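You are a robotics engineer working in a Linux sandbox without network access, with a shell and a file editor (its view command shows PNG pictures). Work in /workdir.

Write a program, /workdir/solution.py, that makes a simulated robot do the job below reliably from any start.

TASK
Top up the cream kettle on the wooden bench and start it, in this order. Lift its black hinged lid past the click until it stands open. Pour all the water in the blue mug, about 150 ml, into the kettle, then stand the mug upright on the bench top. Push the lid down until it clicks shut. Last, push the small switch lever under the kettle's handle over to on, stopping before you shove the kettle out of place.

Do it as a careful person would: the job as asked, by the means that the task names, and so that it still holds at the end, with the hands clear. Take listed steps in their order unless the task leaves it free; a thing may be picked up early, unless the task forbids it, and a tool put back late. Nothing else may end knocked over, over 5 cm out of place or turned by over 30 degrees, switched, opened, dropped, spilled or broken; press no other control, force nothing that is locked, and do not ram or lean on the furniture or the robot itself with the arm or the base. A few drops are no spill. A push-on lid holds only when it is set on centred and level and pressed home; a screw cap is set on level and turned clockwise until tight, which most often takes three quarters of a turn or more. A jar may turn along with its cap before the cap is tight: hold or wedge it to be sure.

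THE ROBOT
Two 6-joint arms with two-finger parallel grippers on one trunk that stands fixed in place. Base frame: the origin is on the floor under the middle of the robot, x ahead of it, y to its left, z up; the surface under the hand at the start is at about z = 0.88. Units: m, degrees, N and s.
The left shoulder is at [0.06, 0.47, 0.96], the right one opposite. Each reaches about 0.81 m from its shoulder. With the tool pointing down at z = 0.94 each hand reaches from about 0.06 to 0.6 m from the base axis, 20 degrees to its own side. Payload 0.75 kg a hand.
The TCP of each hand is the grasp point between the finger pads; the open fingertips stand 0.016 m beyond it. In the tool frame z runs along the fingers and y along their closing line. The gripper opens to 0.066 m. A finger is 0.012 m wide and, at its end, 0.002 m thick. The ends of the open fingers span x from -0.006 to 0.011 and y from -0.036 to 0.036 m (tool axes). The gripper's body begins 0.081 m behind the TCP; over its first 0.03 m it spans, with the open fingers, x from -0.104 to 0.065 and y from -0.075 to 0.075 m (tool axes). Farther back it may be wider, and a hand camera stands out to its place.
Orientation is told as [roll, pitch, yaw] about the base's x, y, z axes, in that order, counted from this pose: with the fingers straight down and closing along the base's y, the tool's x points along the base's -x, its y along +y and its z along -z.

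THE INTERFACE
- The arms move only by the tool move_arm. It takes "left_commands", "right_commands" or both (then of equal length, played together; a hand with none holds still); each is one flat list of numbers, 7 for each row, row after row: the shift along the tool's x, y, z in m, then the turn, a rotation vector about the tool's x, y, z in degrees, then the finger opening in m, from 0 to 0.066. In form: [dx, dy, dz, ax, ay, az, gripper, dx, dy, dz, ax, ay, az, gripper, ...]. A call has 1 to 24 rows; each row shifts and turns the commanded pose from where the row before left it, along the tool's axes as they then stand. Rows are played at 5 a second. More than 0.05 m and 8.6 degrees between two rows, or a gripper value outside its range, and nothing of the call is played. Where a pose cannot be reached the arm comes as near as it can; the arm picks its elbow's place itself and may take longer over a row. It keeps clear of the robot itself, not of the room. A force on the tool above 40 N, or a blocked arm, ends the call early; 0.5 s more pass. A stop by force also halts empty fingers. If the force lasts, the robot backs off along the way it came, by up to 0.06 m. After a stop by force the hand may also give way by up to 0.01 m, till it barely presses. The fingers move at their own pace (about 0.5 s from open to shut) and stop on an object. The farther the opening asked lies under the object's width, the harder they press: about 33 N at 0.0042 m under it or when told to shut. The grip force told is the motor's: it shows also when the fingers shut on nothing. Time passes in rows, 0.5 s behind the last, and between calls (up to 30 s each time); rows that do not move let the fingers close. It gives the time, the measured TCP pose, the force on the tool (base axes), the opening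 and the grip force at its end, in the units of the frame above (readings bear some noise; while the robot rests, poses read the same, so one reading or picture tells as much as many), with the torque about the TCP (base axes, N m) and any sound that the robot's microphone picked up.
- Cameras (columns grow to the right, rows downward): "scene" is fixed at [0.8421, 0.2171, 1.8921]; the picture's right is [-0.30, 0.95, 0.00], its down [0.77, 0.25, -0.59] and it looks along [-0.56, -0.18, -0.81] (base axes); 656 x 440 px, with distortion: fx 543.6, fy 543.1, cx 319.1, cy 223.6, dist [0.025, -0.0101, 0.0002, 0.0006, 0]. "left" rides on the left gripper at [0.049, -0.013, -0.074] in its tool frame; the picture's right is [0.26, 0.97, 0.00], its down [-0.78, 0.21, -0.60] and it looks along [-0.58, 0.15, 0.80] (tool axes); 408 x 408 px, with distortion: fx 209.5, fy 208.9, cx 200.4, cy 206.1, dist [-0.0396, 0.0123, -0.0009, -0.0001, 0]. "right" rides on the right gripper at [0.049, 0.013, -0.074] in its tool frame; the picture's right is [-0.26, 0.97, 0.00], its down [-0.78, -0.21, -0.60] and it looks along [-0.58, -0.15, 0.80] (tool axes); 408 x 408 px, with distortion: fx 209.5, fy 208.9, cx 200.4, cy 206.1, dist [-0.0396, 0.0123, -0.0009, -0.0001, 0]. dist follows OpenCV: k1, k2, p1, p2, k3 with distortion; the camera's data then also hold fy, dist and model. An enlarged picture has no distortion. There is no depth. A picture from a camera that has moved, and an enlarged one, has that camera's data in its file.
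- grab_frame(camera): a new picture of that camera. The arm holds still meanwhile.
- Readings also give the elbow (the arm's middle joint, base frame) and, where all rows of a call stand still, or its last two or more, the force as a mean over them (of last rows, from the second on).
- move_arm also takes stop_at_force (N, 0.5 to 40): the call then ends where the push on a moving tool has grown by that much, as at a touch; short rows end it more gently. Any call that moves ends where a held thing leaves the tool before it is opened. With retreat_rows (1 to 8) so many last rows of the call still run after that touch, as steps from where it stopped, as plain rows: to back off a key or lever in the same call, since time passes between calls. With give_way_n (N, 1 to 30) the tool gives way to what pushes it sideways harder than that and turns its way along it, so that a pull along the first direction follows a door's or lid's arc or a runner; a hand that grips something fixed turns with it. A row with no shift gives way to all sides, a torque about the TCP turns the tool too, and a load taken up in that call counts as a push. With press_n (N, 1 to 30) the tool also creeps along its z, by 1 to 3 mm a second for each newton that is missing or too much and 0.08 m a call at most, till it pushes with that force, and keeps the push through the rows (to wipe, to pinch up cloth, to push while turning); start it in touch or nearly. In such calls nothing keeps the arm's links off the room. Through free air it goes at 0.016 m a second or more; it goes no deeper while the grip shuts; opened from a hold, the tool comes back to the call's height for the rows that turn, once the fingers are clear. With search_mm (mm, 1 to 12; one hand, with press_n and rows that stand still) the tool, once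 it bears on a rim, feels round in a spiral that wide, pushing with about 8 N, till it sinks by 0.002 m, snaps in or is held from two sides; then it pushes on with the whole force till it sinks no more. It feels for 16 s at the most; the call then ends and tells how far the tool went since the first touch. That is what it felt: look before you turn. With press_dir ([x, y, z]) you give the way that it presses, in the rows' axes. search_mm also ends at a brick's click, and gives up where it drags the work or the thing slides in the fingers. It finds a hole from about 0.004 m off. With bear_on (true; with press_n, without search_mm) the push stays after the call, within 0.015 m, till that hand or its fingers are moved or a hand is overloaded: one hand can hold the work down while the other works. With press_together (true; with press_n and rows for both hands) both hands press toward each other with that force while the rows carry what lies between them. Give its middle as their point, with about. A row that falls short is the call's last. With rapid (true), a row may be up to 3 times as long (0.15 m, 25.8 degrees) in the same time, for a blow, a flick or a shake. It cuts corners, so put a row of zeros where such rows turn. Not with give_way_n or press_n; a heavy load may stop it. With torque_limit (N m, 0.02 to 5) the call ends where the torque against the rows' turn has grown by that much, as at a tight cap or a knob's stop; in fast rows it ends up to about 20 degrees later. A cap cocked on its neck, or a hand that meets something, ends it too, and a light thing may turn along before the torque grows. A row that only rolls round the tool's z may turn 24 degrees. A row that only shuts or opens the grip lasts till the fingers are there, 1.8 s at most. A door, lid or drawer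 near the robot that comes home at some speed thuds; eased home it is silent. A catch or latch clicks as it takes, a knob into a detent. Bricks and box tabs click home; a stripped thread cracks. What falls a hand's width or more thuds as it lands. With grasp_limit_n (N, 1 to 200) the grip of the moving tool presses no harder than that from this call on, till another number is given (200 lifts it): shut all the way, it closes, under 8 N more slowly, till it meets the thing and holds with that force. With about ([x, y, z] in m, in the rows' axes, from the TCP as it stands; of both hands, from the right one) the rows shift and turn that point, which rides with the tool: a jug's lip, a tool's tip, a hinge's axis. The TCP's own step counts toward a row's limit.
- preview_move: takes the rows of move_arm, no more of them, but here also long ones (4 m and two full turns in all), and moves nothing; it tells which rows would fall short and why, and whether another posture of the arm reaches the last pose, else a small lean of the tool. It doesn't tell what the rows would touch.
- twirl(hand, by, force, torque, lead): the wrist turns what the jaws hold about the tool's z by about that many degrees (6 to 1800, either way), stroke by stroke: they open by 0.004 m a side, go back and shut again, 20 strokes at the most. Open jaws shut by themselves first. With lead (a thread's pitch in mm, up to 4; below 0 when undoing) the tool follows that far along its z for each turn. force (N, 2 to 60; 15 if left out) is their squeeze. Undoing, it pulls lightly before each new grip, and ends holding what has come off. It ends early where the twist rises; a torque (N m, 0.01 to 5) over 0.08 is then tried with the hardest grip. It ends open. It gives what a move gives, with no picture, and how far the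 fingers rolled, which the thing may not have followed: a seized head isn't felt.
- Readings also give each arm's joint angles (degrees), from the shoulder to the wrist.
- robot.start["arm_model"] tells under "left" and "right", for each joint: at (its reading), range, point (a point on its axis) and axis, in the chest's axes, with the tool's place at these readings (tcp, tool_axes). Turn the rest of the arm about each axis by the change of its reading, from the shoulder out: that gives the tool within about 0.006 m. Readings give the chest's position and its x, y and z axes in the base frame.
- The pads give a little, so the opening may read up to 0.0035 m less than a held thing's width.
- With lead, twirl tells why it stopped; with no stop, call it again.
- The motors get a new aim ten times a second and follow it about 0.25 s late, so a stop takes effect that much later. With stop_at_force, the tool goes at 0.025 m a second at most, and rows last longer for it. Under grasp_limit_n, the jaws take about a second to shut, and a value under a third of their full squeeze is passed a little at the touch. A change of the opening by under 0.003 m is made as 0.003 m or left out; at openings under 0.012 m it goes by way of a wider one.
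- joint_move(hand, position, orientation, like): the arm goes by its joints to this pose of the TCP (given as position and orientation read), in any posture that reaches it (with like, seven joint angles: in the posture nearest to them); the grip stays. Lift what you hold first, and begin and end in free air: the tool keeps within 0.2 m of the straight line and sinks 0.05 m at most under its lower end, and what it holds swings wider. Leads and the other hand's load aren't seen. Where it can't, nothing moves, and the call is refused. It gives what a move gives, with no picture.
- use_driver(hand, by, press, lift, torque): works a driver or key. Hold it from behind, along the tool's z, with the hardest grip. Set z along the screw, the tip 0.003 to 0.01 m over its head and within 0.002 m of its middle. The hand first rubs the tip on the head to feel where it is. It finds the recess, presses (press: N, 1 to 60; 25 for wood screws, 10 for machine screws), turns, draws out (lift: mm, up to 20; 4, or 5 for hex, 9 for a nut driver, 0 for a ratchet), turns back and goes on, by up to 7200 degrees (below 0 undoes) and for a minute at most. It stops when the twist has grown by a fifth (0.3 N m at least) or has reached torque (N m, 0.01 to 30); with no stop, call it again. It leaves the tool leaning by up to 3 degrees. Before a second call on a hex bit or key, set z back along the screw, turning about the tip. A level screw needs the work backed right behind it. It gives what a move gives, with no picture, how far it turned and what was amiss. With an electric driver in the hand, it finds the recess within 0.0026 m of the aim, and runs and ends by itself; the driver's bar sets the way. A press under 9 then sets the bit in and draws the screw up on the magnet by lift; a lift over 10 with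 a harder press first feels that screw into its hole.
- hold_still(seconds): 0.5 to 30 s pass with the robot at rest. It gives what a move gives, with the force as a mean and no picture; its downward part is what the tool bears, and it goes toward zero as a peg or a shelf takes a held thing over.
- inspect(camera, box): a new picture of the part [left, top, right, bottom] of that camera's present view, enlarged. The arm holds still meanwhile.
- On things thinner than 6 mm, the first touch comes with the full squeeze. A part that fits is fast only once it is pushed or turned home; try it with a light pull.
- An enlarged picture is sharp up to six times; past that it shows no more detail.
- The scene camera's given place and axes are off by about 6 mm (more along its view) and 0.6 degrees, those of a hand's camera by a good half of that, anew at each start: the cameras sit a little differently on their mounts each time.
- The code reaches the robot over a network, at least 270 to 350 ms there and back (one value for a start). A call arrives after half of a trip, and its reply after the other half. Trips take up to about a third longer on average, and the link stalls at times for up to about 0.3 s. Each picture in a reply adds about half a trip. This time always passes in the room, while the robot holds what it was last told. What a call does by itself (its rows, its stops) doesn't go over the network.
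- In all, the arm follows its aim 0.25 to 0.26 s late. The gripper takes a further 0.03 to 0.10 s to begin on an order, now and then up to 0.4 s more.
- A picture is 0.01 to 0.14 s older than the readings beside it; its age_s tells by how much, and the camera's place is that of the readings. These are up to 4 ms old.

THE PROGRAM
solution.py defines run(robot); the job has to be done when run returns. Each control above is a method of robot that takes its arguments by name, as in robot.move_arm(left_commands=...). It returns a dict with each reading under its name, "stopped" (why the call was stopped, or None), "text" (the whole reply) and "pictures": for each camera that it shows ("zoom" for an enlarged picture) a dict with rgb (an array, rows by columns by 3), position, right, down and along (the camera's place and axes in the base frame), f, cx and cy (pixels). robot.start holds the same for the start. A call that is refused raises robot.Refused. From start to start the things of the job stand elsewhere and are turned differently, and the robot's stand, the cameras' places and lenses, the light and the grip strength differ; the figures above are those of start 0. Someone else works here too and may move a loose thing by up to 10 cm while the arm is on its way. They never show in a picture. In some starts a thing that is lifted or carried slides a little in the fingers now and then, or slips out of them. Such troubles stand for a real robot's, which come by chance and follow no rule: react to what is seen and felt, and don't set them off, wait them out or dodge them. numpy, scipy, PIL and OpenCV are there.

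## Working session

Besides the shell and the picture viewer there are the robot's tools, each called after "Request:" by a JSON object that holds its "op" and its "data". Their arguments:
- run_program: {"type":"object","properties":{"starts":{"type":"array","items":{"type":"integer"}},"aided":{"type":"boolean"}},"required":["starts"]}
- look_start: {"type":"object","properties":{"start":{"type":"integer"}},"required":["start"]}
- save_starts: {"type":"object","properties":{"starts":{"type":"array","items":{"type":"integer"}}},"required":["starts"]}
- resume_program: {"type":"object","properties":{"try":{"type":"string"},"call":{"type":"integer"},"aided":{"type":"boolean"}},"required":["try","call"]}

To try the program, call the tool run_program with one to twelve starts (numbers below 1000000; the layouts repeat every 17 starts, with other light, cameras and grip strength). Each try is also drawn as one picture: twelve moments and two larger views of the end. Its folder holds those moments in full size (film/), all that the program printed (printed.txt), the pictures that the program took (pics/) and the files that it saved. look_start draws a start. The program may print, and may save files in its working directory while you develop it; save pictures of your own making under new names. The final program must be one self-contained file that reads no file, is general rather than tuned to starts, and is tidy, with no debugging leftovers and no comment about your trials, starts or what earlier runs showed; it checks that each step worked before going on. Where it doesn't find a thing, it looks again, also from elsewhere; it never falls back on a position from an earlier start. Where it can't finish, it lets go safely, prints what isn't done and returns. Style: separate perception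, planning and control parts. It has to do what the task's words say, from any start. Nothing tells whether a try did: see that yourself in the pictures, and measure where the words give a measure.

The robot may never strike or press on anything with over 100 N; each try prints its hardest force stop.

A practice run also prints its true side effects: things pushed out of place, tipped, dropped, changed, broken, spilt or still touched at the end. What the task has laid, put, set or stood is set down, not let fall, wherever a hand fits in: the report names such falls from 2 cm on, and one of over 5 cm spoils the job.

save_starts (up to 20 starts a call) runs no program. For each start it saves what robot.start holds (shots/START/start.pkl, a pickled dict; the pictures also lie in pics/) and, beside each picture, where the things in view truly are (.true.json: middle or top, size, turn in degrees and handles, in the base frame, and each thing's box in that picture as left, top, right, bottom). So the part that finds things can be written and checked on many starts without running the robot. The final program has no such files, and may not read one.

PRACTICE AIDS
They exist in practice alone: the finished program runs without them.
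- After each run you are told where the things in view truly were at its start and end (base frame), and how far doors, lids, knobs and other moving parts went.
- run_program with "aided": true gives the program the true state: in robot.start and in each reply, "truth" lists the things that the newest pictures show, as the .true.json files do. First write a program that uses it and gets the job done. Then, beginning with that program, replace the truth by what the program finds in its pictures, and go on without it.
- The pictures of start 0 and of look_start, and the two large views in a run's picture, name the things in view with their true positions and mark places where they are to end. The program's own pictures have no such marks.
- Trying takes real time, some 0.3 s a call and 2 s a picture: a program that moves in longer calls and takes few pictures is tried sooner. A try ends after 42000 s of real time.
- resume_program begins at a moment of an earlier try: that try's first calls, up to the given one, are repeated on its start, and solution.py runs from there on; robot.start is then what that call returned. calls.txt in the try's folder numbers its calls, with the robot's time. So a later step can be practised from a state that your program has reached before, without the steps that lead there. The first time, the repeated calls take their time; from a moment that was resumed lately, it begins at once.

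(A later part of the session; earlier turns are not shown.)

```bash
cd /workdir; cat dev/p4_shapes.py dev/p5_find.py
```

```text
# ---------------------------------------------------------------------------
# Perception: the shapes of the things. Each has its origin on the bench under
# its axis, z up and x toward its handle.
# ---------------------------------------------------------------------------

KETTLE_WALL = [(0.0778, 0.0316), (0.0745, 0.08), (0.0676, 0.14), (0.0591, 0.2086)]
KETTLE_BASE = [(0.0865, 0.0), (0.0885, 0.0), (0.0885, 0.022), (0.0865, 0.022)]
KETTLE_PROFILE = KETTLE_BASE[1:3] + [(0.0778, 0.0221)] + KETTLE_WALL + [(0.0591, 0.212)]
KETTLE_RIM_HEIGHT = 0.212
KETTLE_SPOUT = [(-0.04, 0.043, 0.212), (-0.08, 0.0, 0.212), (-0.04, -0.043, 0.212)]
KETTLE_HANDLE = [(x, 0.0, z) for x, z in (
    (0.0798, 0.0535), (0.101, 0.0583), (0.1134, 0.063), (0.122, 0.0705), (0.1267, 0.0809),
    (0.1276, 0.0941), (0.1224, 0.1674), (0.1196, 0.1801), (0.1134, 0.189), (0.1039, 0.1941),
    (0.0909, 0.1953), (0.0631, 0.1939))]
LID_PROFILE = [(0.057, 0.2113), (0.059, 0.2133), (0.059, 0.2153), (0.055, 0.2173),
               (0.04, 0.2209), (0.02, 0.223), (0.002, 0.2237)]
LID_FRONT = -0.040
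LID_HINGE = np.array([0.062, 0.0, 0.215])
LID_OPEN = 82.0
KNOB = np.array([-0.013, 0.0, 0.238])
KNOB_PROFILE = [(0.0058, 0.2247), (0.0058, 0.2306), (0.0096, 0.2336), (0.0116, 0.2366),
                (0.0116, 0.2393), (0.0086, 0.2418), (0.001, 0.2423)]
SWITCH_BEARING = -60.0
SWITCH_PIVOT = np.array([0.0726, 0.0, 0.038])
SWITCH_PADDLE = box_corners((0.0978, -0.0111, 0.034), (0.1247, 0.0111, 0.042))
SWITCH_SPOT = np.array([0.116, 0.0, 0.042])
SWITCH_ON = 14.0

MUG_PROFILE = [(0.0357, 0.0013), (0.0368, 0.0041), (0.039, 0.093), (0.038, 0.0945)]
MUG_HEIGHT = 0.095
MUG_RADIUS = 0.039
MUG_RIM_RADIUS = 0.0375
MUG_HANDLE = [(0.039 + 0.0315 * np.cos(a), 0.0, 0.052 + 0.029 * np.sin(a))
              for a in np.radians(np.linspace(-80, 80, 12))]

PRESS_FRAME = [((-0.093, -0.06, 0.0), (0.167, 0.06, 0.015)), ((0.10, -0.02, 0.015), (0.145, 0.02, 0.21)),
               ((-0.02, -0.02, 0.14), (0.10, 0.02, 0.18))]
PRESS_STEEL = [((-0.033, -0.033, 0.015), (0.033, 0.033, 0.03)), ((-0.028, -0.028, 0.10), (0.028, 0.028, 0.125)),
               ((-0.01, -0.01, 0.125), (0.01, 0.01, 0.23)), ((0.021, -0.055, 0.406), (0.049, 0.055, 0.434))]
PRESS_LEVER = [(0.13, 0.0, 0.21), (0.035, 0.0, 0.42)]

# The gripper, in the tool's frame.
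PAD = np.array([0.004, 0.0, 0.008])
TIP_EDGE = np.array([0.009, 0.0, 0.016])
FINGER = np.array([(x, y, z) for z, xs, ys in ((0.016, (-0.0004, 0.0091), (0.0, 0.0019)),
                                               (-0.045, (-0.0219, 0.0216), (0.0058, 0.0279)))
                   for x in xs for y in ys])
FINGER_ROOT = np.array([(x, y, z) for x, z in ((-0.029, -0.066), (0.03, -0.05), (0.032, -0.056), (0.029, -0.066))
                        for y in (0.0075, 0.031)])

SURFACES = {
    "base": turned_surface(KETTLE_BASE, DARK),
    "wall": turned_surface(KETTLE_WALL, CREAM),
    "handle": tube_surface(KETTLE_HANDLE, 0.0112, DARK),
    "lid": turned_surface([(0.002, 0.2112)] + LID_PROFILE, DARK, step=1.0),
    "knob": turned_surface(KNOB_PROFILE, DARK, around=24),
    "paddle": hull_surface(SWITCH_PADDLE, DARK),
    "mug": turned_surface([(0.0337, 0.0013)] + MUG_PROFILE, BLUE, step=0.004),
    "mug handle": tube_surface(MUG_HANDLE, 0.0062, BLUE, step=0.003),
}


def part_outline(name, placing, eye):
    return SURFACES[name].silhouette(carry(inv(placing), eye)).moved(placing)


def lid_placing(angle):
    return swing(LID_HINGE, turn(Y, angle))


def switch_placing(angle):
    return pose(rotation=turn(Z, SWITCH_BEARING)) @ swing(SWITCH_PIVOT, turn(Y, angle))


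def lid_outline(angle, eye):
    placing = lid_placing(angle)
    disc = SURFACES["lid"].silhouette(carry(inv(placing), eye))
    disc = disc.only(disc.points[:, 0] > LID_FRONT).moved(placing)
    return joined(disc, part_outline("knob", placing @ pose(KNOB * X), eye))


def switch_outline(angle, eye):
    return unhidden(part_outline("paddle", switch_placing(angle), eye), eye, KETTLE_PROFILE)


def kettle_outline(eye, lid=None, switch=None):
    """The kettle's edges; lid or switch is None where its angle isn't known."""
    wall = SURFACES["wall"].silhouette(eye)
    top = seam(*KETTLE_WALL[-1], CREAM, eye)
    parts = [SURFACES["base"].silhouette(eye), SURFACES["handle"].silhouette(eye),
             seam(*KETTLE_WALL[0], DARK, eye), top.only(top.points[:, 0] > -0.025),
             wall.only((wall.points[:, 0] > -0.03) | (wall.points[:, 2] < 0.17))]
    if lid is not None:
        parts.append(lid_outline(lid, eye))
    if switch is not None:
        parts.append(switch_outline(switch, eye))
    return unhidden(joined(*parts), eye, KETTLE_PROFILE)


def kettle_body_outline(eye):
    """The edges that are the same however the kettle is turned."""
    parts = [SURFACES[name].silhouette(eye) for name in ("base", "wall")]
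    seams = [seam(*KETTLE_WALL[0], DARK, eye), seam(*KETTLE_WALL[-1], CREAM, eye)]
    return unhidden(joined(*parts, *seams), eye, KETTLE_PROFILE)


def mug_outline(eye):
    return joined(SURFACES["mug"].silhouette(eye), ring(MUG_RIM_RADIUS, MUG_HEIGHT, WHITE))


def held_mug_outline(eye):
    """The mug's edges from close by, where the blue wall shows below the near rim."""
    rim = ring(MUG_RIM_RADIUS, MUG_HEIGHT, WHITE)
    return joined(SURFACES["mug"].silhouette(eye), seam(MUG_RIM_RADIUS, MUG_HEIGHT, BLUE, eye, around=108),
                  rim.only(~near_side(rim, eye) & (eye[2] > MUG_HEIGHT + 0.003)))


def finger_corners(corners, opening):
    return [(corners + Y * opening / 2) * [1, side, 1] for side in (1, -1)]


def fingers_outline(eye, opening=0.066):
    edges = joined(*(hull_surface(finger, DARK).silhouette(eye) for finger in finger_corners(FINGER, opening)))
    return edges.only(edges.points[:, 2] > -0.03)
# ---------------------------------------------------------------------------
# Perception: finding the things, and telling the state they are in.
# ---------------------------------------------------------------------------

WORK_AREA = np.array([[0.2, -0.6], [0.8, 0.3]])


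def likely_places(view, shape, count):
    """Places on the bench where a round standing shape matches the picture best."""
    cell, fine = 0.1, 14
    steps = (np.arange(fine) + 0.5) * cell / fine - cell / 2
    shifts = np.stack([*np.meshgrid(steps, steps, indexing="ij"), np.zeros((fine, fine))], axis=-1)
    xs, ys = (np.arange(low + cell / 2, high, cell) for low, high in WORK_AREA.T)
    score = np.zeros((len(xs), fine, len(ys), fine))
    for (i, x), (j, y) in itertools.product(enumerate(xs), enumerate(ys)):
        outline = seen_outline(view, shape, standing((x, y), 0))
        if view.shows(outline.points, margin=-40).any():
            outline = outline.only(slice(None, None, max(1, len(outline.points) // 90)))
            pixels = view.pixels(outline.points + shifts[:, :, None])
            score[i, :, j] = view.contrast(pixels, view.trace(outline)[1], outline.colour, gap=2.5).mean(2)
    score = score.reshape(len(xs) * fine, -1)
    peaks = sorted(np.argwhere(score == maximum_filter(score, size=7)), key=lambda peak: -score[tuple(peak)])
    return [WORK_AREA[0] + (peak + 0.5) * cell / fine for peak in peaks[:count]]


def upright(at):
    return standing(at[:2, 3], azimuth(at[:, 0]))


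def standing_spread(view):
    """How far a thing on the bench may seem tilted, turned, shifted and raised in a view."""
    return [view.error, view.error, 6.0, 0.015, 0.015, min(0.009 * view.error, 0.015)]


def find_kettle(view):
    """The kettle's pose, or None."""
    shape, spread, fits = partial(kettle_outline, switch=0.0), standing_spread(view), []
    for place in likely_places(view, kettle_body_outline, 3):
        rough = standing(place, 0)
        body = refine(view, kettle_body_outline, rough, rough, rough[:3, 3], spread).pose
        turned = [body @ pose(rotation=turn(Z, yaw)) for yaw in range(0, 360, 6)]
        at = max(turned, key=lambda at: view.balance(seen_outline(view, shape, at), slack=3.0))
        fits.append(refine(view, shape, at, upright(at), at[:3, 3], spread))
    fit = max(fits, key=lambda fit: fit.count)
    return upright(fit.pose) if fit.support > 0.45 and fit.count > 80 else None


def hide_kettle(view, kettle):
    view.cover(carry(kettle, np.concatenate([ring(*corner, DARK, 24).points for corner in KETTLE_WALL])), 1)


def lid_angle(view, kettle):
    """Open where the lid's dark disc shows above the rim, else zero: short of open it falls back."""
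    disc = carry(kettle @ lid_placing(LID_OPEN), box_points((-0.03, -0.033, 0.218), (0.01, 0.033, 0.218), 0.005))
    light, green, free = (view.sample(layer, view.pixels(disc)) for layer in (view.light, view.green, view.free))
    return LID_OPEN if (free * ((light < -0.7) & (green > -0.15))).mean() > 0.75 else 0.0


def lamp_glows(view, kettle):
    """True where the dark paddle of the switch shows its bright lamp."""
    face = carry(kettle @ switch_placing(SWITCH_ON), box_points((0.104, -0.006, 0.042), (0.119, 0.006, 0.042), 0.001))
    light = view.sample(view.light, view.pixels(face))
    return light.max() > -0.35 and light.max() - np.median(light) > 0.6


def find_mug(view):
    """The upright mug's pose but for its handle, or None."""
    places = [standing(place, 0) for place in likely_places(view, mug_outline, 3)]
    fits = [refine(view, mug_outline, at, at, at[:3, 3], standing_spread(view)) for at in places]
    fit = max(fits, key=lambda fit: fit.count)
    return fit.pose if fit.support > 0.5 and fit.count > 40 else None


def fit_held_mug(view, held):
    """The pose of the mug in the tool's frame. It swivels between the pads more readily than it slides."""
    starts = [swing(PAD, turn(Y, swivel)) @ held for swivel in range(-24, 25, 8)]
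    return best_fit(view, held_mug_outline, starts, held, PAD, [5, 10, 5, 0.004, 0.002, 0.004])


def fit_fingers(view):
    """Where the open fingers show in a view whose camera is placed in the tool's frame."""
    starts = [pose(depth * view.camera[:3, 2]) for depth in np.linspace(-0.016, 0.016, 9)]
    starts += [guess for start in starts for guess in shifted_guesses(view, fingers_outline, start, 21, 2)]
    return best_fit(view, fingers_outline, starts, np.eye(4), view.eye, [0.3] * 3 + [0.004] * 3)


def handle_scores(view, mug):
    """For each whole degree of bearing: how well the blue beside the mug's body suits a handle there."""
    body = carry(mug, np.concatenate([ring(*corner, BLUE, 36).points for corner in MUG_PROFILE]))
    bar = np.concatenate([spaced(MUG_HANDLE, 0.003) + side * Y for side in (-0.003, 0.0, 0.003)])
    turns = [mug @ pose(rotation=turn(Z, bearing - azimuth(mug[:, 0]))) for bearing in range(360)]
    pixels = view.pixels(np.array([carry(at, bar) for at in turns]))
    blue = np.clip((view.sample(view.blue, pixels) + 0.04) / 0.08, -1, 1)
    return gaussian_filter1d((blue * view.sample(view.free * view.outside(body, 1), pixels)).mean(1), 3, mode="wrap")


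def find_press(view):
    """The pose of the badge press, or None: it is red just inside the border of its foot, and not outside."""
    red = np.clip((-view.green - 0.2) / 0.06, 0, 1) * view.free
    foot = box_corners(*PRESS_FRAME[0])[[1, 3, 7, 5, 1]]
    places = np.stack(np.meshgrid(*(np.arange(*span, 0.005) for span in WORK_AREA.T), [BENCH_Z]), -1).reshape(-1, 1, 3)
    inside, outside = (view.sample(red, view.pixels(spaced(foot + margin * np.sign(foot) * (X + Y), 0.008) + places))
                       for margin in (-0.009, 0.011))
    scores = inside.mean(1) - outside.mean(1)
    return standing(places[scores.argmax(), 0], 0) if scores.max() > 0.3 else None


class Bench:
    """Where the things are, as the cameras last showed them."""

    def __init__(self):
        self.kettle = self.mug = self.press = None
        self.lid = 0.0
        self.handle = np.zeros(360)

    def note_mug(self, view, seen):
        """Take the mug's place from a view, and its handle's bearing from all views since it last moved."""
        moved = self.mug is None or apart(self.mug, seen)[0] > 0.025
        self.handle = (0.1 if moved else 0.7) * self.handle + handle_scores(view, seen)
        self.mug = placed(MUG_HEIGHT * Z, carry(seen, MUG_HEIGHT * Z), turn(Z, self.handle.argmax()))
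```

```bash
cd /workdir; cat dev/p6_arm.py dev/p6b_plan.py
```

```text
# ---------------------------------------------------------------------------
# Planning: the arm's kinematics.
# ---------------------------------------------------------------------------

class Arm:
    """Waist, shoulder, elbow and a wrist of roll, bend and spin, with the elbow up."""

    def __init__(self, start, side):
        model = start["arm_model"][side]
        points = np.array(model["point"]) + start["chest position"]
        self.shoulder = points[1]
        self.upper = np.linalg.norm(points[3] - points[1])
        self.fore = np.linalg.norm(points[5] - points[3])
        self.hand = np.linalg.norm(np.array(model["tcp"]) + start["chest position"] - points[5])

    def bearing(self, point):
        return azimuth(point - self.shoulder)

    def wrist(self, read):
        return read[:3, 3] - self.hand * read[:3, 2]

    def stretch(self, read):
        """The share of the arm's full length that a pose takes."""
        return np.linalg.norm(self.wrist(read) - self.shoulder) / (self.upper + self.fore)

    def angles(self, read):
        out = self.wrist(read) - self.shoulder
        length = min(np.linalg.norm(out), self.upper + self.fore - 1e-6)
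        at_shoulder, at_wrist = (np.degrees(np.arccos((a * a + length ** 2 - b * b) / (2 * a * length)))
                                 for a, b in ((self.upper, self.fore), (self.fore, self.upper)))
        lean = np.degrees(np.arctan2(np.hypot(*out[:2]), out[2]))
        forearm = turn(Z, azimuth(out)) @ turn(Y, lean + at_wrist)
        local = forearm.T @ read[:3, :3]
        return np.array([azimuth(out), lean - at_shoulder, at_shoulder + at_wrist,
                         azimuth(local[:, 2]), np.degrees(np.arccos(np.clip(local[2, 2], -1, 1))),
                         np.degrees(np.arctan2(local[2, 1], -local[2, 0]))])

    def joints(self, angles):
        """The places of elbow and wrist, and the tool's pose."""
        waist, shoulder, elbow, roll, bend, spin = angles
        upper = turn(Z, waist) @ turn(Y, shoulder)
        forearm = upper @ turn(Y, elbow)
        axes = forearm @ turn(Z, roll) @ turn(Y, bend) @ turn(Z, spin)
        elbow_place = self.shoulder + self.upper * upper[:, 2]
        wrist_place = elbow_place + self.fore * forearm[:, 2]
        return elbow_place, wrist_place, pose(wrist_place + self.hand * axes[:, 2], axes)

    def forearm(self, angles):
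        """The forearm's pose at the wrist, from the first three joints."""
        _, wrist, straight = self.joints([*angles, 0.0, 0.0, 0.0])
        return pose(wrist, straight[:3, :3])

    def trail(self, angles, way):
        """How far weight and friction leave the first three joints off their command."""
        out = np.hypot(*(self.forearm(angles)[:2, 3] - self.shoulder[:2])) - 0.35
        return np.array([0.0, 0.84 + 4.4 * out, 0.3]) - way * [0.15, 0.92 + 2.1 * out, 0.38]

    def give(self, read, force):
        """How far the first three joints, and the wrist as a whole, spring under a force at the tool."""
        angles = self.angles(read)
        elbow, wrist, _ = self.joints(angles)
        about_shoulder, about_elbow, about_wrist = np.cross(read[:3, 3] - [self.shoulder, elbow, wrist], force)
        hinge = heading(angles[0] + 90.0)
        return np.array([about_shoulder[2] / 1.5, about_shoulder @ hinge / 2.4, about_elbow @ hinge / 2.7]), about_wrist / 1.5


class CalibratedArm(Arm):
    """An arm that learns from sightings how its tool's true pose differs from the read one.

    A Kalman filter holds the joints' offsets, a shift of the shoulder, a misplacement of
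    the tool, and the rest of the error at the last sighting.
    """

    JOINTS, SHOULDER, TOOL, REST = slice(0, 6), slice(6, 9), slice(9, 15), slice(15, 21)
    SPREAD = np.r_[[1.5] * 3, [3.0] * 3, 0.01, 0.01, 0.004, [0.5] * 3, [0.003] * 3, [0.8] * 3, [0.003] * 3]

    def __init__(self, start, side):
        super().__init__(start, side)
        self.errors, self.doubt = np.zeros(len(self.SPREAD)), np.diag(self.SPREAD ** 2)

    def with_errors(self, read, errors):
        tool = self.joints(self.angles(read) + errors[self.JOINTS])[2] @ nudged(np.eye(4), errors[self.TOOL])
        return nudged(pose(errors[self.SHOULDER]) @ tool, errors[self.REST])

    def as_true(self, read):
        return self.with_errors(read, self.errors)

    def as_read(self, tool):
        tool = pose(-self.errors[self.SHOULDER]) @ nudged(tool, -self.errors[self.REST])
        angles = self.angles(tool @ inv(nudged(np.eye(4), self.errors[self.TOOL])))
        return self.joints(angles - self.errors[self.JOINTS])[2]

    def slope(self, read):
        """How the true pose changes with each of the errors."""
        tool = self.as_true(read)
        return np.stack([step_between(tool, self.with_errors(read, self.errors + change)) / change.sum()
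                         for change in np.diag(0.01 * self.SPREAD)], axis=1)

    def spread(self, read):
        """How far the tool may well be turned and shifted from where it is taken to be."""
        slope = self.slope(read)
        return np.sqrt(np.diag(slope @ self.doubt @ slope.T))

    def note_sighting(self, read, tool, doubt):
        self.errors[self.REST] = 0.0
        slope = self.slope(read)
        gain = self.doubt @ slope.T @ inv(slope @ self.doubt @ slope.T + doubt)
        self.errors = self.errors + gain @ step_between(self.as_true(read), tool)
        lasting = (self.doubt - gain @ slope @ self.doubt)[:self.REST.start, :self.REST.start]
        self.doubt = block_diag(lasting, self.doubt[self.REST, self.REST])
# ---------------------------------------------------------------------------
# Planning: room round the hand, and routes through it.
# ---------------------------------------------------------------------------

WIDE = 0.066
HAND_BOXES = [((-0.037, -0.075, -0.111), (0.037, 0.075, -0.078)),
              ((0.037, -0.024, -0.095), (0.065, 0.024, -0.072)),
              ((-0.104, -0.025, -0.135), (-0.037, 0.025, -0.081)),
              ((-0.025, -0.03, -0.23), (0.025, 0.03, -0.111))]
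FINGER_BOXES = [((-0.03, -0.031, -0.078), (0.03, 0.031, -0.04)),
                ((-0.018, -0.022, -0.04), (0.02, 0.022, -0.012)),
                ((-0.008, -0.012, -0.012), (0.014, 0.012, 0.016))]
FOREARM_RADIUS = 0.03
# Machines stand on the bench to the left of this y, with housings of this height at their near side.
HOUSING_EDGE, HOUSING_TOP = 0.22, BENCH_Z + 0.14


def thinned(*clouds, cell=0.01):
    points = np.concatenate(clouds)
    return points[np.unique(np.round(points / cell), axis=0, return_index=True)[1]]


def surface_points(*surfaces):
    return thinned(*(surface.first[:, :3] for surface in surfaces))


KETTLE_POINTS = thinned(surface_points(SURFACES["base"], SURFACES["wall"], SURFACES["handle"]),
                        ring(0.059, KETTLE_RIM_HEIGHT, DARK).points, spaced(KETTLE_SPOUT, 0.008))
LID_POINTS = thinned(surface_points(turned_surface(LID_PROFILE, DARK)), surface_points(SURFACES["knob"]) + KNOB * X)
MUG_POINTS = surface_points(SURFACES["mug"], SURFACES["mug handle"])
PRESS_POINTS = np.concatenate([box_points(*box) for box in PRESS_FRAME + PRESS_STEEL]
                              + [surface_points(tube_surface(PRESS_LEVER, 0.012, DARK))])


def obstacles(bench, with_mug=True):
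    """Points on everything that a hand has to keep clear of."""
    things = [(bench.press, PRESS_POINTS), (bench.mug if with_mug else None, MUG_POINTS), (bench.kettle, KETTLE_POINTS),
              (bench.kettle, carry(lid_placing(bench.lid), LID_POINTS))]
    return np.concatenate([np.zeros((1, 3))] + [carry(at, points) for at, points in things if at is not None])


def box_gap(points, low, high):
    return np.sqrt((np.maximum(np.maximum(low - points, points - high), 0) ** 2).sum(1).min())


def mug_gap(mug, points):
    """The least distance from these points to the mug: a cylinder, with a round disc for its handle."""
    x, y, z = carry(inv(mug), points).T
    beside, beyond = np.hypot(x, y) - MUG_RADIUS, np.abs(z - MUG_HEIGHT / 2) - MUG_HEIGHT / 2
    off_handle = np.hypot(np.maximum(np.hypot(x - MUG_RADIUS, z - 0.052) - 0.0315, 0), y) - 0.008
    return min(np.hypot(np.maximum(beside, 0), np.maximum(beyond, 0)).min(), off_handle.min())


def clearance(arm, tool, points, opening=WIDE, held=None):
    """The least distance from forearm, hand and held mug to these points, or from the hand to the bench."""
    fingers = [(low - Y * opening / 2, high + Y * opening / 2) for low, high in FINGER_BOXES]
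    local = carry(inv(tool), points)
    gaps = [box_gap(local, *box) for box in HAND_BOXES + fingers]
    elbow, wrist, _ = arm.joints(arm.angles(tool))
    share = np.clip((points - elbow) @ (wrist - elbow) / arm.fore ** 2, 0, 1)
    gaps.append(np.linalg.norm(points - elbow - share[:, None] * (wrist - elbow), axis=1).min() - FOREARM_RADIUS)
    gaps.append(carry(tool, np.concatenate([box_corners(*box) for box in HAND_BOXES]))[:, 2].min() - BENCH_Z)
    return min(gaps if held is None else gaps + [mug_gap(tool @ held, points)])


def strain(arm, tool):
    """Zero for an easy posture, and above one near the ends of the arm's range or with a low forearm."""
    read = arm.as_read(tool)
    angles = arm.angles(read)
    _, _, elbow_angle, roll, bend, spin = angles
    forearm = np.linspace(*arm.joints(angles)[:2], 30)
    headroom = forearm[forearm[:, 1] > HOUSING_EDGE, 2].min(initial=2.0) - FOREARM_RADIUS - HOUSING_TOP
    return max((arm.stretch(read) - 0.85) / 0.11, (elbow_angle - 125) / 30, (abs(roll) - 110) / 50,
               (bend - 90) / 30, (25 - bend) / 18, (abs(spin) - 125) / 40, tightness(headroom, 0.03))


def tightness(gap, ample):
    """Zero with ample room, and above one where less than a third of it is left."""
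    return max(0.0, 1.5 * (1 - gap / ample))


def cost(*burdens):
    return sum(burden ** 2 + 20 * max(burden - 1, 0) for burden in burdens)


def plan_route(arm, start, goal, points, opening=WIDE, held=None):
    """Poses that lead to a goal: straight where there is room, else higher up or nearer the shoulder."""
    ample = min(0.045, *(clearance(arm, end, points, opening, held) + 0.004 for end in (start, goal)))
    usual = max(strain(arm, start), strain(arm, goal), 0.5)

    def rating(route):
        path = stepped([start, *route], 0.025, 10.0)
        length = sum(apart(*pair)[0] for pair in zip([start] + route, route))
        return cost(tightness(min(clearance(arm, tool, points, opening, held) for tool in path), ample),
                    max(max(strain(arm, tool) for tool in path) - usual, 0.0) * 2) + 0.5 * length

    straight = rating([goal])
    if straight < 0.5 * apart(start, goal)[0] + 0.1:
        return [goal]
    routes = []
    for shares, lift, inward in itertools.product(((0.0, 1.0), (0.0,), (0.5,), (1.0,)), (0.0, 0.05, 0.11), (0.0, 0.07)):
        vias = [blend(start, goal, share) for share in shares]
        top = max(start[2, 3], goal[2, 3]) + lift
        routes.append([pose((top - via[2, 3]) * Z - inward * heading(arm.bearing(via[:3, 3]))) @ via for via in vias] + [goal])
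    return min(routes + [[goal]], key=rating)


# ---------------------------------------------------------------------------
# Planning: the poses of each step.
# ---------------------------------------------------------------------------

MOUTH = np.array([-0.008, 0.0, KETTLE_RIM_HEIGHT])
# The mug's tilt; how far its lip is short of the kettle's mouth, and beside it toward the robot;
# and the swerve that keeps the hand off the lid.
POUR_STAGES = [(24, 0.06, 0.06, 0), (42, 0.025, 0.03, 0), (52, 0.022, 0.013, 5), (62, 0.02, 0.007, 10),
               (74, 0.018, 0.003, 15), (88, 0.015, 0.0, 17), (110, 0.012, 0.0, 17)]


def lookout(arm, mount, target, distance, dip):
    """The pose from which the hand's camera sees a point between the open fingers."""
    eye = mount[:3, 3]
    return placed(eye + distance * unit(TIP_EDGE - eye), target, aim(arm.bearing(target), dip))


def rim_hold(arm, kettle, above=0.0, back=0.0):
    """Shut fingers lying across the rim, in front of the lid."""
    spot = carry(kettle, [-0.049, -0.001, KETTLE_RIM_HEIGHT])
    bearing = arm.bearing(spot) + np.clip(wrap(azimuth(kettle[:, 0]) - 52 - arm.bearing(spot)), -12, 12)
    return placed(TIP_EDGE, spot + above * Z - back * heading(bearing), aim(bearing, 27))


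def knob_hold(arm, kettle, angle):
    """Pads low on the knob of a lid at this angle; on its way it only pivots between them."""
    level = aim(arm.bearing(carry(kettle, KNOB)), 20)
    lid = kettle @ lid_placing(min(angle, LID_OPEN - 2))
    closing = lid[:3, :3] @ kettle[:3, :3].T @ level[:, 1]
    along = unit(level[:, 2] - closing * (closing @ level[:, 2]))
    return placed(PAD - 0.002 * X, carry(lid, KNOB), np.c_[np.cross(closing, along), closing, along])


def wall_pinch(mug, bearing, dip):
    """Pads on the mug's wall, on its right side as seen along the bearing."""
    depth = np.interp(dip, [35, 60], [0.016, 0.024])
    chord = depth / np.tan(np.radians(dip - 11.6)) + 0.0095 * np.sin(np.radians(dip))
    edge = (mug[:3, 3] + (MUG_RIM_RADIUS - 0.002) * heading(bearing - 90) + (MUG_HEIGHT - depth) * Z
            + (chord / 2 - 0.0095 * np.sin(np.radians(dip)) - 0.0035) * heading(bearing))
    return placed(TIP_EDGE, edge, aim(bearing, dip))


def lip_spot(lip_angle):
    return MUG_RIM_RADIUS * heading(lip_angle) + MUG_HEIGHT * Z


def pour_path(kettle, held, lip_angle, direction):
    """Tool poses that tip a held mug over the kettle, clear of the lid and with its lip as low as is safe."""
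    top = carry(kettle, KETTLE_POINTS[KETTLE_POINTS[:, 2] > 0.17])
    lid = carry(kettle @ lid_placing(LID_OPEN), LID_POINTS)
    path = []
    for tilt, short, beside, swerve in POUR_STAGES:
        bearing = direction + swerve
        lip = carry(kettle, MOUTH) + turn(Z, bearing) @ [-short, beside, 0.028]
        mug = placed(lip_spot(lip_angle), lip, turn(heading(bearing + 90), tilt) @ turn(Z, bearing - lip_angle))
        while mug_gap(mug, lid) < 0.02:
            mug = pose(-0.002 * kettle[:3, 0]) @ mug
        while mug_gap(mug, top) < 0.018 or box_gap(carry(held @ inv(mug), top), *HAND_BOXES[0]) < 0.022:
            mug = pose(0.003 * Z) @ mug
        path.append(mug @ inv(held))
    return path


class Pouring(NamedTuple):
    """The side of the mug's rim to pour over, the bearing to pour along, and the tool's poses."""
    cost: float
    lip_angle: float
    direction: float
    path: list


def rate_pouring(arm, kettle, points, held, lip_angle, direction):
    """The lip is best opposite the fingers. Least good is their far side: the mug's weight then swivels it."""
    path = pour_path(kettle, held, lip_angle, direction)
    first_lip, last_lip = (carry(inv(kettle) @ tool @ held, lip_spot(lip_angle)) for tool in (path[2], path[-1]))
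    drop, stray = first_lip[2] - KETTLE_RIM_HEIGHT, np.hypot(*last_lip[:2])
    aside = wrap(lip_angle - azimuth(-inv(held)[:3, 3]))
    room = min(clearance(arm, tool, points, 0.01) for tool in path)
    burdens = (max(strain(arm, tool) for tool in path), max(aside / 50, -aside / 25), tightness(room, 0.035),
               max(drop - 0.04, 0) / 0.05, max(stray - 0.02, 0) / 0.024)
    return Pouring(cost(*burdens), lip_angle, direction, path)


def plan_pouring(arm, kettle, points, held):
    opposite, across = azimuth(-inv(held)[:3, 3]), arm.bearing(kettle[:3, 3]) + 90
    return min(rate_pouring(arm, kettle, points, held, opposite + aside, across + swerve + aside / 2)
               for aside, swerve in itertools.product((-20, 0, 10, 20, 40), range(-30, 21, 10)))


def adapt_pouring(arm, kettle, points, held, plan):
    """A plan near the present one that suits the way the mug now sits in the fingers."""
    plans = [rate_pouring(arm, kettle, points, held, plan.lip_angle + aside, plan.direction + swerve)
             for aside, swerve in itertools.product((-10, 0, 10), (-12, -6, 0, 6, 12))]
    return min(plans, key=lambda new: new.cost + np.hypot(new.lip_angle - plan.lip_angle, new.direction - plan.direction) / 60)


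class Pinch(NamedTuple):
    cost: float
    bearing: float
    dip: float


def rate_pinch(arm, mug, points, swerve, dip):
    bearing = arm.bearing(mug[:3, 3]) + swerve
    handle = wrap(azimuth(mug[:, 0]) - bearing + 90)
    tools = [pose(height * Z) @ wall_pinch(mug, bearing, dip) for height in (0.0, 0.06)]
    room = min(clearance(arm, tool, points, 0.035) for tool in tools)
    return Pinch(cost(max(strain(arm, tool) for tool in tools), tightness(room, 0.045), abs(swerve) / 120, (54 - dip) / 40,
                      max(0.0, 62 - abs(handle + 12)) / 17, max(0.0, abs(handle) - 110) / 70), bearing, dip)


def plan_pinch(arm, mug, kettle, points):
    """The grip on the mug that is clear of its handle and of all else, and pours best even if it swivels a little."""
    def with_pouring(pinch):
        held = swing(PAD, turn(Y, -8)) @ inv(wall_pinch(mug, pinch.bearing, pinch.dip)) @ mug
        return pinch.cost + plan_pouring(arm, kettle, points, held).cost

    shortlist = [pinch for dip in (38, 46, 54)
                 for pinch in sorted(rate_pinch(arm, mug, points, swerve, dip) for swerve in range(-80, 61, 10))[:3]]
    return min(shortlist, key=with_pouring)


def switch_touch(kettle, rotation, above):
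    """The lower fingertip of the open hand on the switch's paddle."""
    tips = np.concatenate(finger_corners(FINGER[FINGER[:, 2] > 0], WIDE))
    return placed(tips[(tips @ rotation[2]).argmin()], carry(kettle @ switch_placing(0), SWITCH_SPOT + above * Z), rotation)


def plan_switch(arm, kettle, points):
    """Tool axes with which the hand, on its side, comes down past the kettle's handle onto the switch."""
    def rating(rotation):
        tools = [switch_touch(kettle, rotation, above) for above in (-0.011, 0.02)]
        room = min(clearance(arm, tool, points) for tool in tools + switch_approach(arm, kettle, rotation)[-1:])
        return cost(max(strain(arm, tool) for tool in tools), tightness(room, 0.018))

    bearing = arm.bearing(carry(kettle @ switch_placing(0), SWITCH_SPOT))
    return min((aim(bearing + swerve, dip, roll) for swerve, dip, roll
                in itertools.product(range(-45, -8, 3), range(24, 43, 3), (-85, -95, -105, -115))), key=rating)


def switch_approach(arm, kettle, rotation):
    """Poses that lead round the handle to the switch: drawn back, and swung left and up about the shoulder."""
    over = switch_touch(kettle, rotation, 0.012)
    hinge = heading(arm.bearing(over[:3, 3]) - 90)
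    return [swing(arm.shoulder, turn(Z, left) @ turn(hinge, up)) @ over @ pose(-back * Z)
            for back, left, up in ((0.16, 0.0, 6.0), (0.04, 3.0, 4.5), (0.0, 1.5, 2.0))]
```

```bash
cd /workdir; cat dev/p7_hand.py
```

```text
# ---------------------------------------------------------------------------
# Control: the link to the robot, and one arm with its gripper and camera.
# ---------------------------------------------------------------------------

SIDES = ("left", "right")


class Trouble(Exception):
    """A step has not worked."""


class Overload(Trouble):
    """A move was stopped by the force that the robot read."""


class Link:
    """The robot's latest readings, the poses it was last told, and whether it has heard a click."""

    def __init__(self, robot):
        self.robot, self.reading, self.clicked = robot, robot.start, False
        self.commands = {side: self.read(side) for side in SIDES}

    def read(self, side):
        angles = Rotation.from_euler("xyz", self.reading[side + "_orientation"], degrees=True)
        return pose(self.reading[side + "_position"], angles.as_matrix() @ TOOL_DOWN)

    def call(self, name, **arguments):
        try:
            reply = getattr(self.robot, name)(**arguments)
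        except self.robot.Refused as refusal:
            raise Trouble(f"the robot refused a call: {refusal}") from refusal
        self.clicked |= any(line.startswith("heard") and "click" in line for line in reply["text"].splitlines())
        return reply

    def picture(self, camera):
        return self.call("grab_frame", camera=camera)["pictures"][camera]

    def wait(self, seconds):
        self.reading = self.call("hold_still", seconds=seconds)

    def play(self, side, commands, opening):
        """Send commanded poses as rows. A stop leaves both hands told to stay where they are."""
        path = stepped([self.commands[side], *commands], 0.045, 8.0)
        for first in range(0, len(path), 24):
            rows = []
            for command in path[first:first + 24]:
                step = inv(self.commands[side]) @ command
                rows += [*step[:3, 3], *turn_vector(step[:3, :3]), opening]
                self.commands[side] = command
            self.reading = self.call("move_arm", **{side + "_commands": [float(value) for value in rows]})
            if self.reading["stopped"]:
                self.commands = {side: self.read(side) for side in SIDES}
                raise (Overload if "force" in self.reading["stopped"] else Trouble)(self.reading["stopped"])


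class Hand:
    """Takes and gives true poses, which differ from the read ones by what its camera last showed."""

    def __init__(self, link, side):
        start = link.robot.start
        self.link, self.side, self.arm = link, side, CalibratedArm(start, side)
        self.opening, self.weight, self.held = WIDE, 0.0, None
        self.way, self.trim, self.wrist_trim = np.zeros(3), np.zeros(3), np.eye(3)
        self.mount, self.mount_support = inv(self.read) @ View(start["pictures"][side]).camera, 0.55
        self.align_camera(start["pictures"][side])

    @property
    def read(self):
        return self.link.read(self.side)

    @property
    def tool(self):
        return self.arm.as_true(self.read)

    @property
    def width(self):
        return self.link.reading[self.side + "_grip_width"]

    def lead(self, read, force=np.zeros(3)):
        """The command that leaves the soft joints at a read pose, with the tool pushing by a force."""
        angles = self.arm.angles(read)[:3]
        joint_give, wrist_give = self.arm.give(read, force + self.weight * Z)
        forearm = self.arm.forearm(angles)
        ahead = self.arm.forearm(angles - self.arm.trail(angles, self.way) + self.trim + joint_give)
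        wrist = self.wrist_trim @ turn_by(wrist_give @ forearm[:3, :3])
        return ahead @ pose(rotation=wrist) @ inv(forearm) @ read

    def follow(self, path):
        """Go along read poses, with each joint led the way that it is turning."""
        commands, before = [], self.arm.angles(self.read)[:3]
        for read in path:
            angles = self.arm.angles(read)[:3]
            moving = np.abs(angles - before) > 0.04
            self.way, before = np.where(moving, np.sign(angles - before), self.way), np.where(moving, angles, before)
            commands.append(self.lead(read))
        self.link.play(self.side, commands, self.opening)

    def move(self, *tools, step=0.025, angle=6.0):
        """Go through these poses, so far and by such an angle in a row.

        A stretched arm reads its joints' friction as a large force. After such a stop
        the move goes on, for as long as the hand gets ahead.
        """
        goals = [self.arm.as_read(tool) for tool in tools]
        if max(map(self.arm.stretch, goals)) > max(0.992, self.arm.stretch(self.read)):
            raise Trouble(f"the {self.side} arm doesn't reach that far")
        for stops in range(6):
            start, path = self.read, stepped([self.read, *goals], step, angle)
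            try:
                return self.follow(path)
            except Overload:
                if self.arm.stretch(self.read) < 0.9 or (stops and apart(self.read, start)[0] < 0.003):
                    raise
            goals = rest_of(path, self.read)
        raise Trouble(f"the {self.side} arm is stopped again and again")

    def push(self, tool, force):
        """Lead the joints past a pose so that the tool, if it is held there, pushes with this force in N."""
        read = self.arm.as_read(tool)
        self.way = np.clip(self.arm.give(read, force)[0] / 0.05, -1, 1)
        self.link.play(self.side, [self.lead(read, force)], self.opening)

    def learn(self, tool, gain=0.7):
        """Trim the lead by how far the arm, in free air, has come to rest off a pose."""
        reads = self.arm.as_read(tool), self.read
        angles = [self.arm.angles(read)[:3] for read in reads]
        wrists = [(inv(self.arm.forearm(joints)) @ read)[:3, :3] for joints, read in zip(angles, reads)]
        self.trim = np.clip(self.trim + gain * (angles[0] - angles[1]), -3.0, 3.0)
        wrist_trim = turn_vector(self.wrist_trim) + gain * turn_vector(wrists[0] @ wrists[1].T)
        self.wrist_trim = turn_by(np.clip(wrist_trim, -4.0, 4.0))

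    def settle(self, *tools, tolerance=0.002, **pace):
        """Move through free air until the hand rests at the last of these poses."""
        trims, goal, before = (self.trim, self.wrist_trim), tools[-1], np.inf
        for path in [tools] + [[goal]] * 4:
            self.move(*path, **pace)
            off = apart(self.tool, goal)[0]
            blocked = "leant on" in self.link.reading["text"] or off > max(tolerance + 0.008, 0.75 * before)
            if blocked:
                break
            self.learn(goal)
            if off < tolerance:
                return
            before = off
        if blocked or off > tolerance + 0.008:
            self.trim, self.wrist_trim = trims
            raise Trouble(f"the {self.side} hand doesn't get to its place")

    def grip(self, opening):
        self.opening = opening
        self.link.play(self.side, [self.link.commands[self.side]] * 2, opening)

    def align_camera(self, picture):
        """Correct the camera's place on the hand by the open fingers, if they show better than before."""
        view = View(picture)
        view.camera = self.mount
        fingers = fit_fingers(view)
        if fingers.support > self.mount_support:
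            self.mount, self.mount_support = inv(fingers.pose) @ self.mount, fingers.support

    def look(self, shrink=1):
        """A picture with the camera at its true pose, and the fingers left out."""
        picture = self.link.picture(self.side)
        if self.mount_support < 0.92 and self.width > WIDE - 0.0005:
            self.align_camera(picture)
        view = View(shrunk(picture, shrink), error=self.arm.spread(self.read)[:3].max())
        view.camera = self.tool @ self.mount
        for finger in finger_corners(np.r_[FINGER, FINGER_ROOT], self.width):
            view.cover(carry(self.tool, finger), 3 // shrink)
        return view

    def fit(self, view, shape, expected):
        """Where a view shows a thing, allowing for the error in the hand's pose."""
        return fit_shape(view, shape, expected, self.tool[:3, 3], 2 * self.arm.spread(self.read))
```

```bash
cd /workdir; cat dev/p8_job.py
```

```text
# ---------------------------------------------------------------------------
# Control: keeping watch over the bench.
# ---------------------------------------------------------------------------

OVERVIEW = np.array([0.53, -0.31, BENCH_Z + 0.13])
SEARCH_SPOTS = [("right", (0.43, -0.27)), ("left", (0.45, -0.03)), ("right", (0.47, -0.1)),
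                ("right", (0.38, -0.45)), ("left", (0.42, 0.12))]


class Watch:
    """Moves the hands through free air, and takes the pictures that keep the bench's state up to date."""

    def __init__(self, link):
        self.link, self.bench, self.surveyed = link, Bench(), None
        self.left, self.right = Hand(link, "left"), Hand(link, "right")
        view = View(link.robot.start["pictures"]["scene"])
        if self.spot_kettle(view):
            self.spot_mug(view)

    def travel(self, hand, goal, tolerance=0.004):
        points = obstacles(self.bench, with_mug=hand.held is None)
        route = plan_route(hand.arm, hand.tool, goal, points, hand.opening, hand.held)
        pace = {} if hand.held is None else {"step": 0.012, "angle": 3.0}
        hand.settle(*route, tolerance=tolerance, **pace)

    def face(self, hand, target, distance, dip):
        hand.opening = WIDE
        self.travel(hand, lookout(hand.arm, hand.mount, target, distance, dip), tolerance=0.02)

    def stand_by(self):
        """Take the hands to where they are clear of the work and see the whole kettle."""
        for hand in (self.left, self.right):
            if self.bench.kettle is not None and hand.held is None:
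                self.face(hand, carry(self.bench.kettle, 0.18 * Z), 0.36, 55)

    def views(self):
        """Pictures of the bench from one viewpoint after another."""
        yield View(self.link.picture("scene"))
        for side, spot in SEARCH_SPOTS:
            hand = getattr(self, side)
            self.face(hand, np.array([*spot, BENCH_Z + 0.08]), 0.42, 66)
            yield hand.look()

    def survey(self):
        """With both hands clear, see the kettle: where it was, or else wherever it is."""
        if self.surveyed is self.link.reading or self.bench.kettle is not None and self.look_over_kettle():
            return
        if not any(self.spot_kettle(view) and self.look_over_kettle() for view in self.views()):
            raise Trouble("the kettle isn't to be seen")

    def spot_kettle(self, view):
        kettle = find_kettle(view)
        if kettle is not None:
            self.bench.kettle = kettle
        return kettle is not None

    def look_over_kettle(self):
        """Correct both hands by the kettle, and see how its lid stands.

        Until the left hand has been corrected once, it only tells which way the handle points.
        From then on it follows the kettle's place too.
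        """
        self.stand_by()
        view, before = self.left.look(), self.bench.kettle
        kettle = find_kettle(view)
        if kettle is None:
            return False
        if self.surveyed is not None or apart(kettle, before)[0] > 0.07:
            self.bench.kettle = kettle
        elif apart(kettle, before)[1] > 10:
            self.bench.kettle = standing(before[:2, 3], azimuth(kettle[:, 0]))
        if apart(self.bench.kettle, before)[0] > 0.02:
            self.stand_by()
        try:
            self.sight_kettle(self.right, support=0.55, leeway=0.05)
            self.bench.lid = lid_angle(self.sight_kettle(self.left, support=0.55, leeway=0.05), self.bench.kettle)
        except Trouble:
            return False
        self.surveyed = self.link.reading
        return True

    def sight_kettle(self, hand, support=0.36, leeway=0.025, **parts):
        """Correct a hand's pose by a picture of the kettle with these parts, and give that view."""
        kettle, view = self.bench.kettle, hand.look()
        fit = hand.fit(view, partial(kettle_outline, **parts), kettle)
        tool = kettle @ inv(fit.pose) @ hand.tool
        shift, turned = apart(tool, hand.tool)
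        if fit.support < support or fit.count < 24 or shift > leeway or turned > 12:
            raise Trouble(f"the {hand.side} camera doesn't show the kettle where it was")
        hand.arm.note_sighting(hand.read, tool, fit.doubt)
        view.camera = tool @ hand.mount
        return view

    def scout(self):
        """Look over the right part of the bench, for the press that stands there and for the mug."""
        self.face(self.right, OVERVIEW, 0.46, 63)
        view = self.right.look()
        self.bench.press = find_press(view)
        self.spot_mug(view)

    def spot_mug(self, view):
        hide_kettle(view, self.bench.kettle)
        mug = find_mug(view)
        if mug is not None:
            self.bench.note_mug(view, mug)
        return mug is not None

    def look_over_mug(self):
        with suppress(Trouble):
            self.face(self.right, carry(self.bench.mug, 0.06 * Z), 0.28, 78)
            return self.spot_mug(self.right.look())
        return False

    def locate_mug(self):
        """See the mug standing upright from close above: where it was, or else wherever it is."""
        if self.bench.mug is not None and self.look_over_mug():
            return
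        self.stand_by()
        if not any(self.spot_mug(view) and self.look_over_mug() for view in self.views()):
            raise Trouble("no upright mug is to be seen")

    def sight_mug(self, hand):
        """Take the mug's exact place from a hand that is about to grasp it."""
        view, before = hand.look(), self.bench.mug
        fit = hand.fit(view, mug_outline, before)
        if fit.support < 0.5 or fit.count < 30 or tilt_of(fit.pose) > 10:
            raise Trouble("the mug doesn't stand where it was")
        self.bench.note_mug(view, fit.pose)
        shift, turned = apart(self.bench.mug, before)
        if shift > 0.025 or turned > 20:
            raise Trouble("the mug stands otherwise than it did")

    def sight_held(self, hand):
        """Whether the mug shows in the fingers, where it may have slid or swivelled."""
        view = hand.look(shrink=3)
        view.camera = hand.mount
        fit = fit_held_mug(view, hand.held)
        if fit.support < 0.3:
            return False
        hand.held = fit.pose
        return True


# ---------------------------------------------------------------------------
# Control: the steps of the job.
# ---------------------------------------------------------------------------

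MUG_WEIGHT, WATER_WEIGHT = 2.5, 1.5


class Job:
    def __init__(self, robot):
        self.link = Link(robot)
        self.watch = Watch(self.link)
        self.bench = self.watch.bench
        self.left, self.right = self.watch.left, self.watch.right

    def lid_is_open(self):
        self.watch.survey()
        return self.bench.lid == LID_OPEN

    def open_lid(self):
        """The right hand holds the kettle down while the left one lifts the lid by its knob."""
        if self.lid_is_open():
            return
        with self.holding_kettle(), self.holding_knob():
            self.unlatch_lid()
            self.bench.lid = LID_OPEN
            self.swing_lid(range(20, 81, 10))
        if not self.lid_is_open():
            raise Trouble("the lid doesn't stand open")

    @contextmanager
    def holding_kettle(self):
        hand, kettle = self.right, self.bench.kettle
        for above, back in ((0.06, 0.08), (0.02, 0.025)):
            self.watch.travel(hand, rim_hold(hand.arm, kettle, above, back))
            self.watch.sight_kettle(hand, lid=0.0)
        try:
            hand.opening = 0.0
            hand.settle(rim_hold(hand.arm, kettle, 0.006))
            hand.move(rim_hold(hand.arm, kettle, -0.006), step=0.004)
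            self.press_rim(8.0)
            yield
        finally:
            hand.move(rim_hold(hand.arm, kettle, 0.02), rim_hold(hand.arm, kettle, 0.04, 0.06), step=0.01)

    def press_rim(self, force):
        hold = rim_hold(self.right.arm, self.bench.kettle, -0.006)
        self.right.push(hold, -force * Z)
        if apart(self.right.tool, hold)[0] > 0.009 + 0.0004 * force:
            raise Trouble("the fingers don't rest on the kettle's rim")

    @contextmanager
    def holding_knob(self):
        hand, kettle, lid = self.left, self.bench.kettle, self.bench.lid
        grasp = knob_hold(hand.arm, kettle, lid)
        self.watch.face(hand, carry(kettle @ lid_placing(lid), KNOB), 0.18, 42)
        self.watch.sight_kettle(hand, lid=lid)
        self.watch.travel(hand, pose(0.008 * Z) @ grasp @ pose(-0.025 * Z))
        self.watch.sight_kettle(hand, lid=lid)
        try:
            hand.opening = 0.04
            hand.settle(grasp)
            hand.grip(0.0)
            self.check_knob()
            yield
        finally:
            hand.move(hand.tool)
            hand.grip(0.045)
            hand.move(pose(0.01 * Z) @ hand.tool @ pose(-0.06 * Z), step=0.015)

    def check_knob(self):
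        if not 0.015 < self.left.width < 0.028:
            raise Trouble("the lid's knob isn't in the fingers")

    def unlatch_lid(self):
        """Pull on the knob, harder by steps, until the catch lets go."""
        start, rim = self.left.tool, self.right.tool
        up = self.bench.kettle[:3, :3] @ unit([0.25, 0.0, 1.0])
        for pull in np.arange(2.5, 28.0, 1.5):
            if pull > 7.0:
                self.press_rim(pull + 2.0)
            self.left.push(start, pull * up)
            self.check_knob()
            if self.right.tool[2, 3] > rim[2, 3] + 0.008:
                raise Trouble("the kettle rises with its lid")
            if apart(self.left.tool, start)[0] > 0.006 + 0.0005 * pull:
                return
        raise Trouble("the lid's catch doesn't let go")

    def swing_lid(self, angles):
        self.left.move(*(knob_hold(self.left.arm, self.bench.kettle, angle) for angle in angles), step=0.008, angle=3.0)
        self.check_knob()

    def top_up(self):
        """Pour the mug out into the kettle. The mug is in the hand afterwards."""
        self.release_mug()
        self.open_lid()
        self.watch.scout()
        self.watch.locate_mug()
        self.take_mug()
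        self.pour()

    def take_mug(self):
        hand, bench = self.right, self.bench
        _, bearing, dip = plan_pinch(hand.arm, bench.mug, bench.kettle, obstacles(bench, with_mug=False))
        self.watch.travel(hand, pose(0.035 * Z) @ wall_pinch(bench.mug, bearing, dip) @ pose(-0.04 * Z))
        self.watch.sight_mug(hand)
        grasp = wall_pinch(bench.mug, bearing, dip)
        hand.opening = 0.03
        hand.settle(pose(0.03 * Z) @ grasp)
        hand.held = inv(grasp) @ bench.mug
        hand.settle(grasp, step=0.01)
        hand.grip(0.0)
        if not 0.002 < hand.width < 0.009:
            raise Trouble("the mug's wall isn't between the fingers")
        hand.held, hand.weight = inv(hand.tool) @ bench.mug, MUG_WEIGHT + WATER_WEIGHT
        hand.settle(pose(0.05 * Z) @ grasp, tolerance=0.004, step=0.008)
        self.check_mug()

    def check_mug(self):
        if self.right.width < 0.002 or not self.watch.sight_held(self.right):
            raise Trouble("the mug isn't in the fingers")
        if carry(inv(self.right.held), TIP_EDGE)[2] > MUG_HEIGHT - 0.01:
            raise Trouble("the mug is sliding out of the fingers")

    def check_kettle(self):
        view = self.watch.sight_kettle(self.left, leeway=0.012, lid=LID_OPEN)
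        if lid_angle(view, self.bench.kettle) != LID_OPEN:
            raise Trouble("the lid no longer stands open")

    def pour(self):
        """Tip the mug to just short of pouring, then on in one sweep: a slow trickle would run down its wall."""
        hand, kettle, points = self.right, self.bench.kettle, obstacles(self.bench, with_mug=False)
        plan = self.feasible(plan_pouring(hand.arm, kettle, points, hand.held))
        self.check_kettle()
        self.watch.travel(hand, plan.path[0])
        self.check_kettle()
        try:
            for _ in range(2):
                self.check_mug()
                plan = self.feasible(adapt_pouring(hand.arm, kettle, points, hand.held, plan))
                hand.move(plan.path[1], step=0.006, angle=2.0)
            hand.move(*plan.path[2:], step=0.02, angle=4.7)
            hand.weight = MUG_WEIGHT
            self.link.wait(3.0)
            self.check_mug()
            if tilt_of(hand.tool @ hand.held) < 99:
                raise Trouble("the mug hasn't tipped far enough to be empty")
        finally:
            hand.move(*rest_of(plan.path[::-1], hand.tool), step=0.012, angle=5.0)

    @staticmethod
    def feasible(plan):
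        if plan.cost > 5.0:
            raise Trouble("the mug sits in the fingers so that it can't be poured")
        return plan

    def release_mug(self):
        """If the fingers are at the mug: set it down, unless it has slipped out, and take them off it."""
        hand = self.right
        if hand.held is None:
            return
        if hand.weight:
            hand.grip(0.0)
            if hand.width > 0.002:
                self.lower_mug()
        hand.weight = 0.0
        hand.grip(0.03)
        hand.move(pose(0.05 * Z) @ hand.tool, step=0.01)
        hand.held = None

    def lower_mug(self):
        """Bring the mug upright to where it stood, and let the bench take its weight."""
        hand, place = self.right, self.bench.mug
        for height in (0.06, 0.02):
            self.watch.sight_held(hand)
            self.watch.travel(hand, pose(height * Z) @ place @ inv(hand.held), tolerance=0.003)
        rest = pose(-0.005 * Z) @ place @ inv(hand.held)
        hand.move(rest, step=0.004)
        hand.weight = 0.0
        hand.move(rest)

    def stand_mug(self):
        self.release_mug()
        self.watch.locate_mug()

    def shut_lid(self):
        """Lower the lid by its knob, and push harder by steps until it clicks."""
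        if self.lid_is_open():
            self.link.clicked = False
        if not self.link.clicked:
            with self.holding_knob():
                self.swing_lid([*np.arange(self.bench.lid - 12, 9, -10), 2])
                self.push_to_click(knob_hold(self.left.arm, self.bench.kettle, -2), (2, 4, 6, 8, 11, 14, 17, 21, 25))
        if self.lid_is_open() or not self.link.clicked:
            raise Trouble("the lid hasn't clicked shut")

    def push_to_click(self, home, forces):
        """Push down with one force after another, until a click is heard or the hand has sunk past its home pose."""
        start = self.left.tool
        for force in forces:
            if self.link.clicked or self.left.tool[2, 3] < home[2, 3] - 0.008:
                return
            self.left.push(start, -force * Z)

    def switch_on(self):
        """Push the lever down with one fingertip, harder by steps until it clicks, and look at its lamp."""
        self.watch.survey()
        hand, kettle = self.left, self.bench.kettle
        rotation = plan_switch(hand.arm, kettle, obstacles(self.bench))
        touch = partial(switch_touch, kettle, rotation)
        stations = switch_approach(hand.arm, kettle, rotation)
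        self.watch.travel(hand, stations[0])
        self.watch.sight_kettle(hand, lid=0.0)
        try:
            for station in stations[1:]:
                hand.settle(station, tolerance=0.003, step=0.015)
                view = self.watch.sight_kettle(hand, switch=0.0)
            if not lamp_glows(view, kettle):
                self.link.clicked = False
                hand.settle(touch(0.01), step=0.006)
                hand.move(touch(-0.002), step=0.003)
                self.push_to_click(touch(-0.01), np.arange(1.5, 14.0, 1.5))
                hand.move(touch(0.012), stations[-1], step=0.008)
                view = self.watch.sight_kettle(hand, switch=SWITCH_ON)
        finally:
            hand.move(*rest_of([touch(0.012), *stations[::-1]], hand.tool), step=0.012)
        if not lamp_glows(view, kettle):
            raise Trouble("the switch's lamp is dark")

    def withdraw(self):
        self.release_mug()
        self.watch.stand_by()


def attempt(step, tries=4):
    """Whether a step has worked within so many tries."""
    for _ in range(tries):
        try:
            step()
            return True
        except Trouble as trouble:
            print(f"{step.__name__}: {trouble}")
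    return False


def run(robot):
    job = Job(robot)
    steps = [("open the lid", job.open_lid), ("pour the water", job.top_up), ("stand the mug", job.stand_mug),
             ("shut the lid", job.shut_lid), ("switch the kettle on", job.switch_on)]
    while steps and attempt(steps[0][1]):
        steps.pop(0)
    undone = [name for name, _ in steps] + ([] if attempt(job.withdraw) else ["take the hands clear"])
    print("Not done: " + ", ".join(undone) if undone else "Done.")
```

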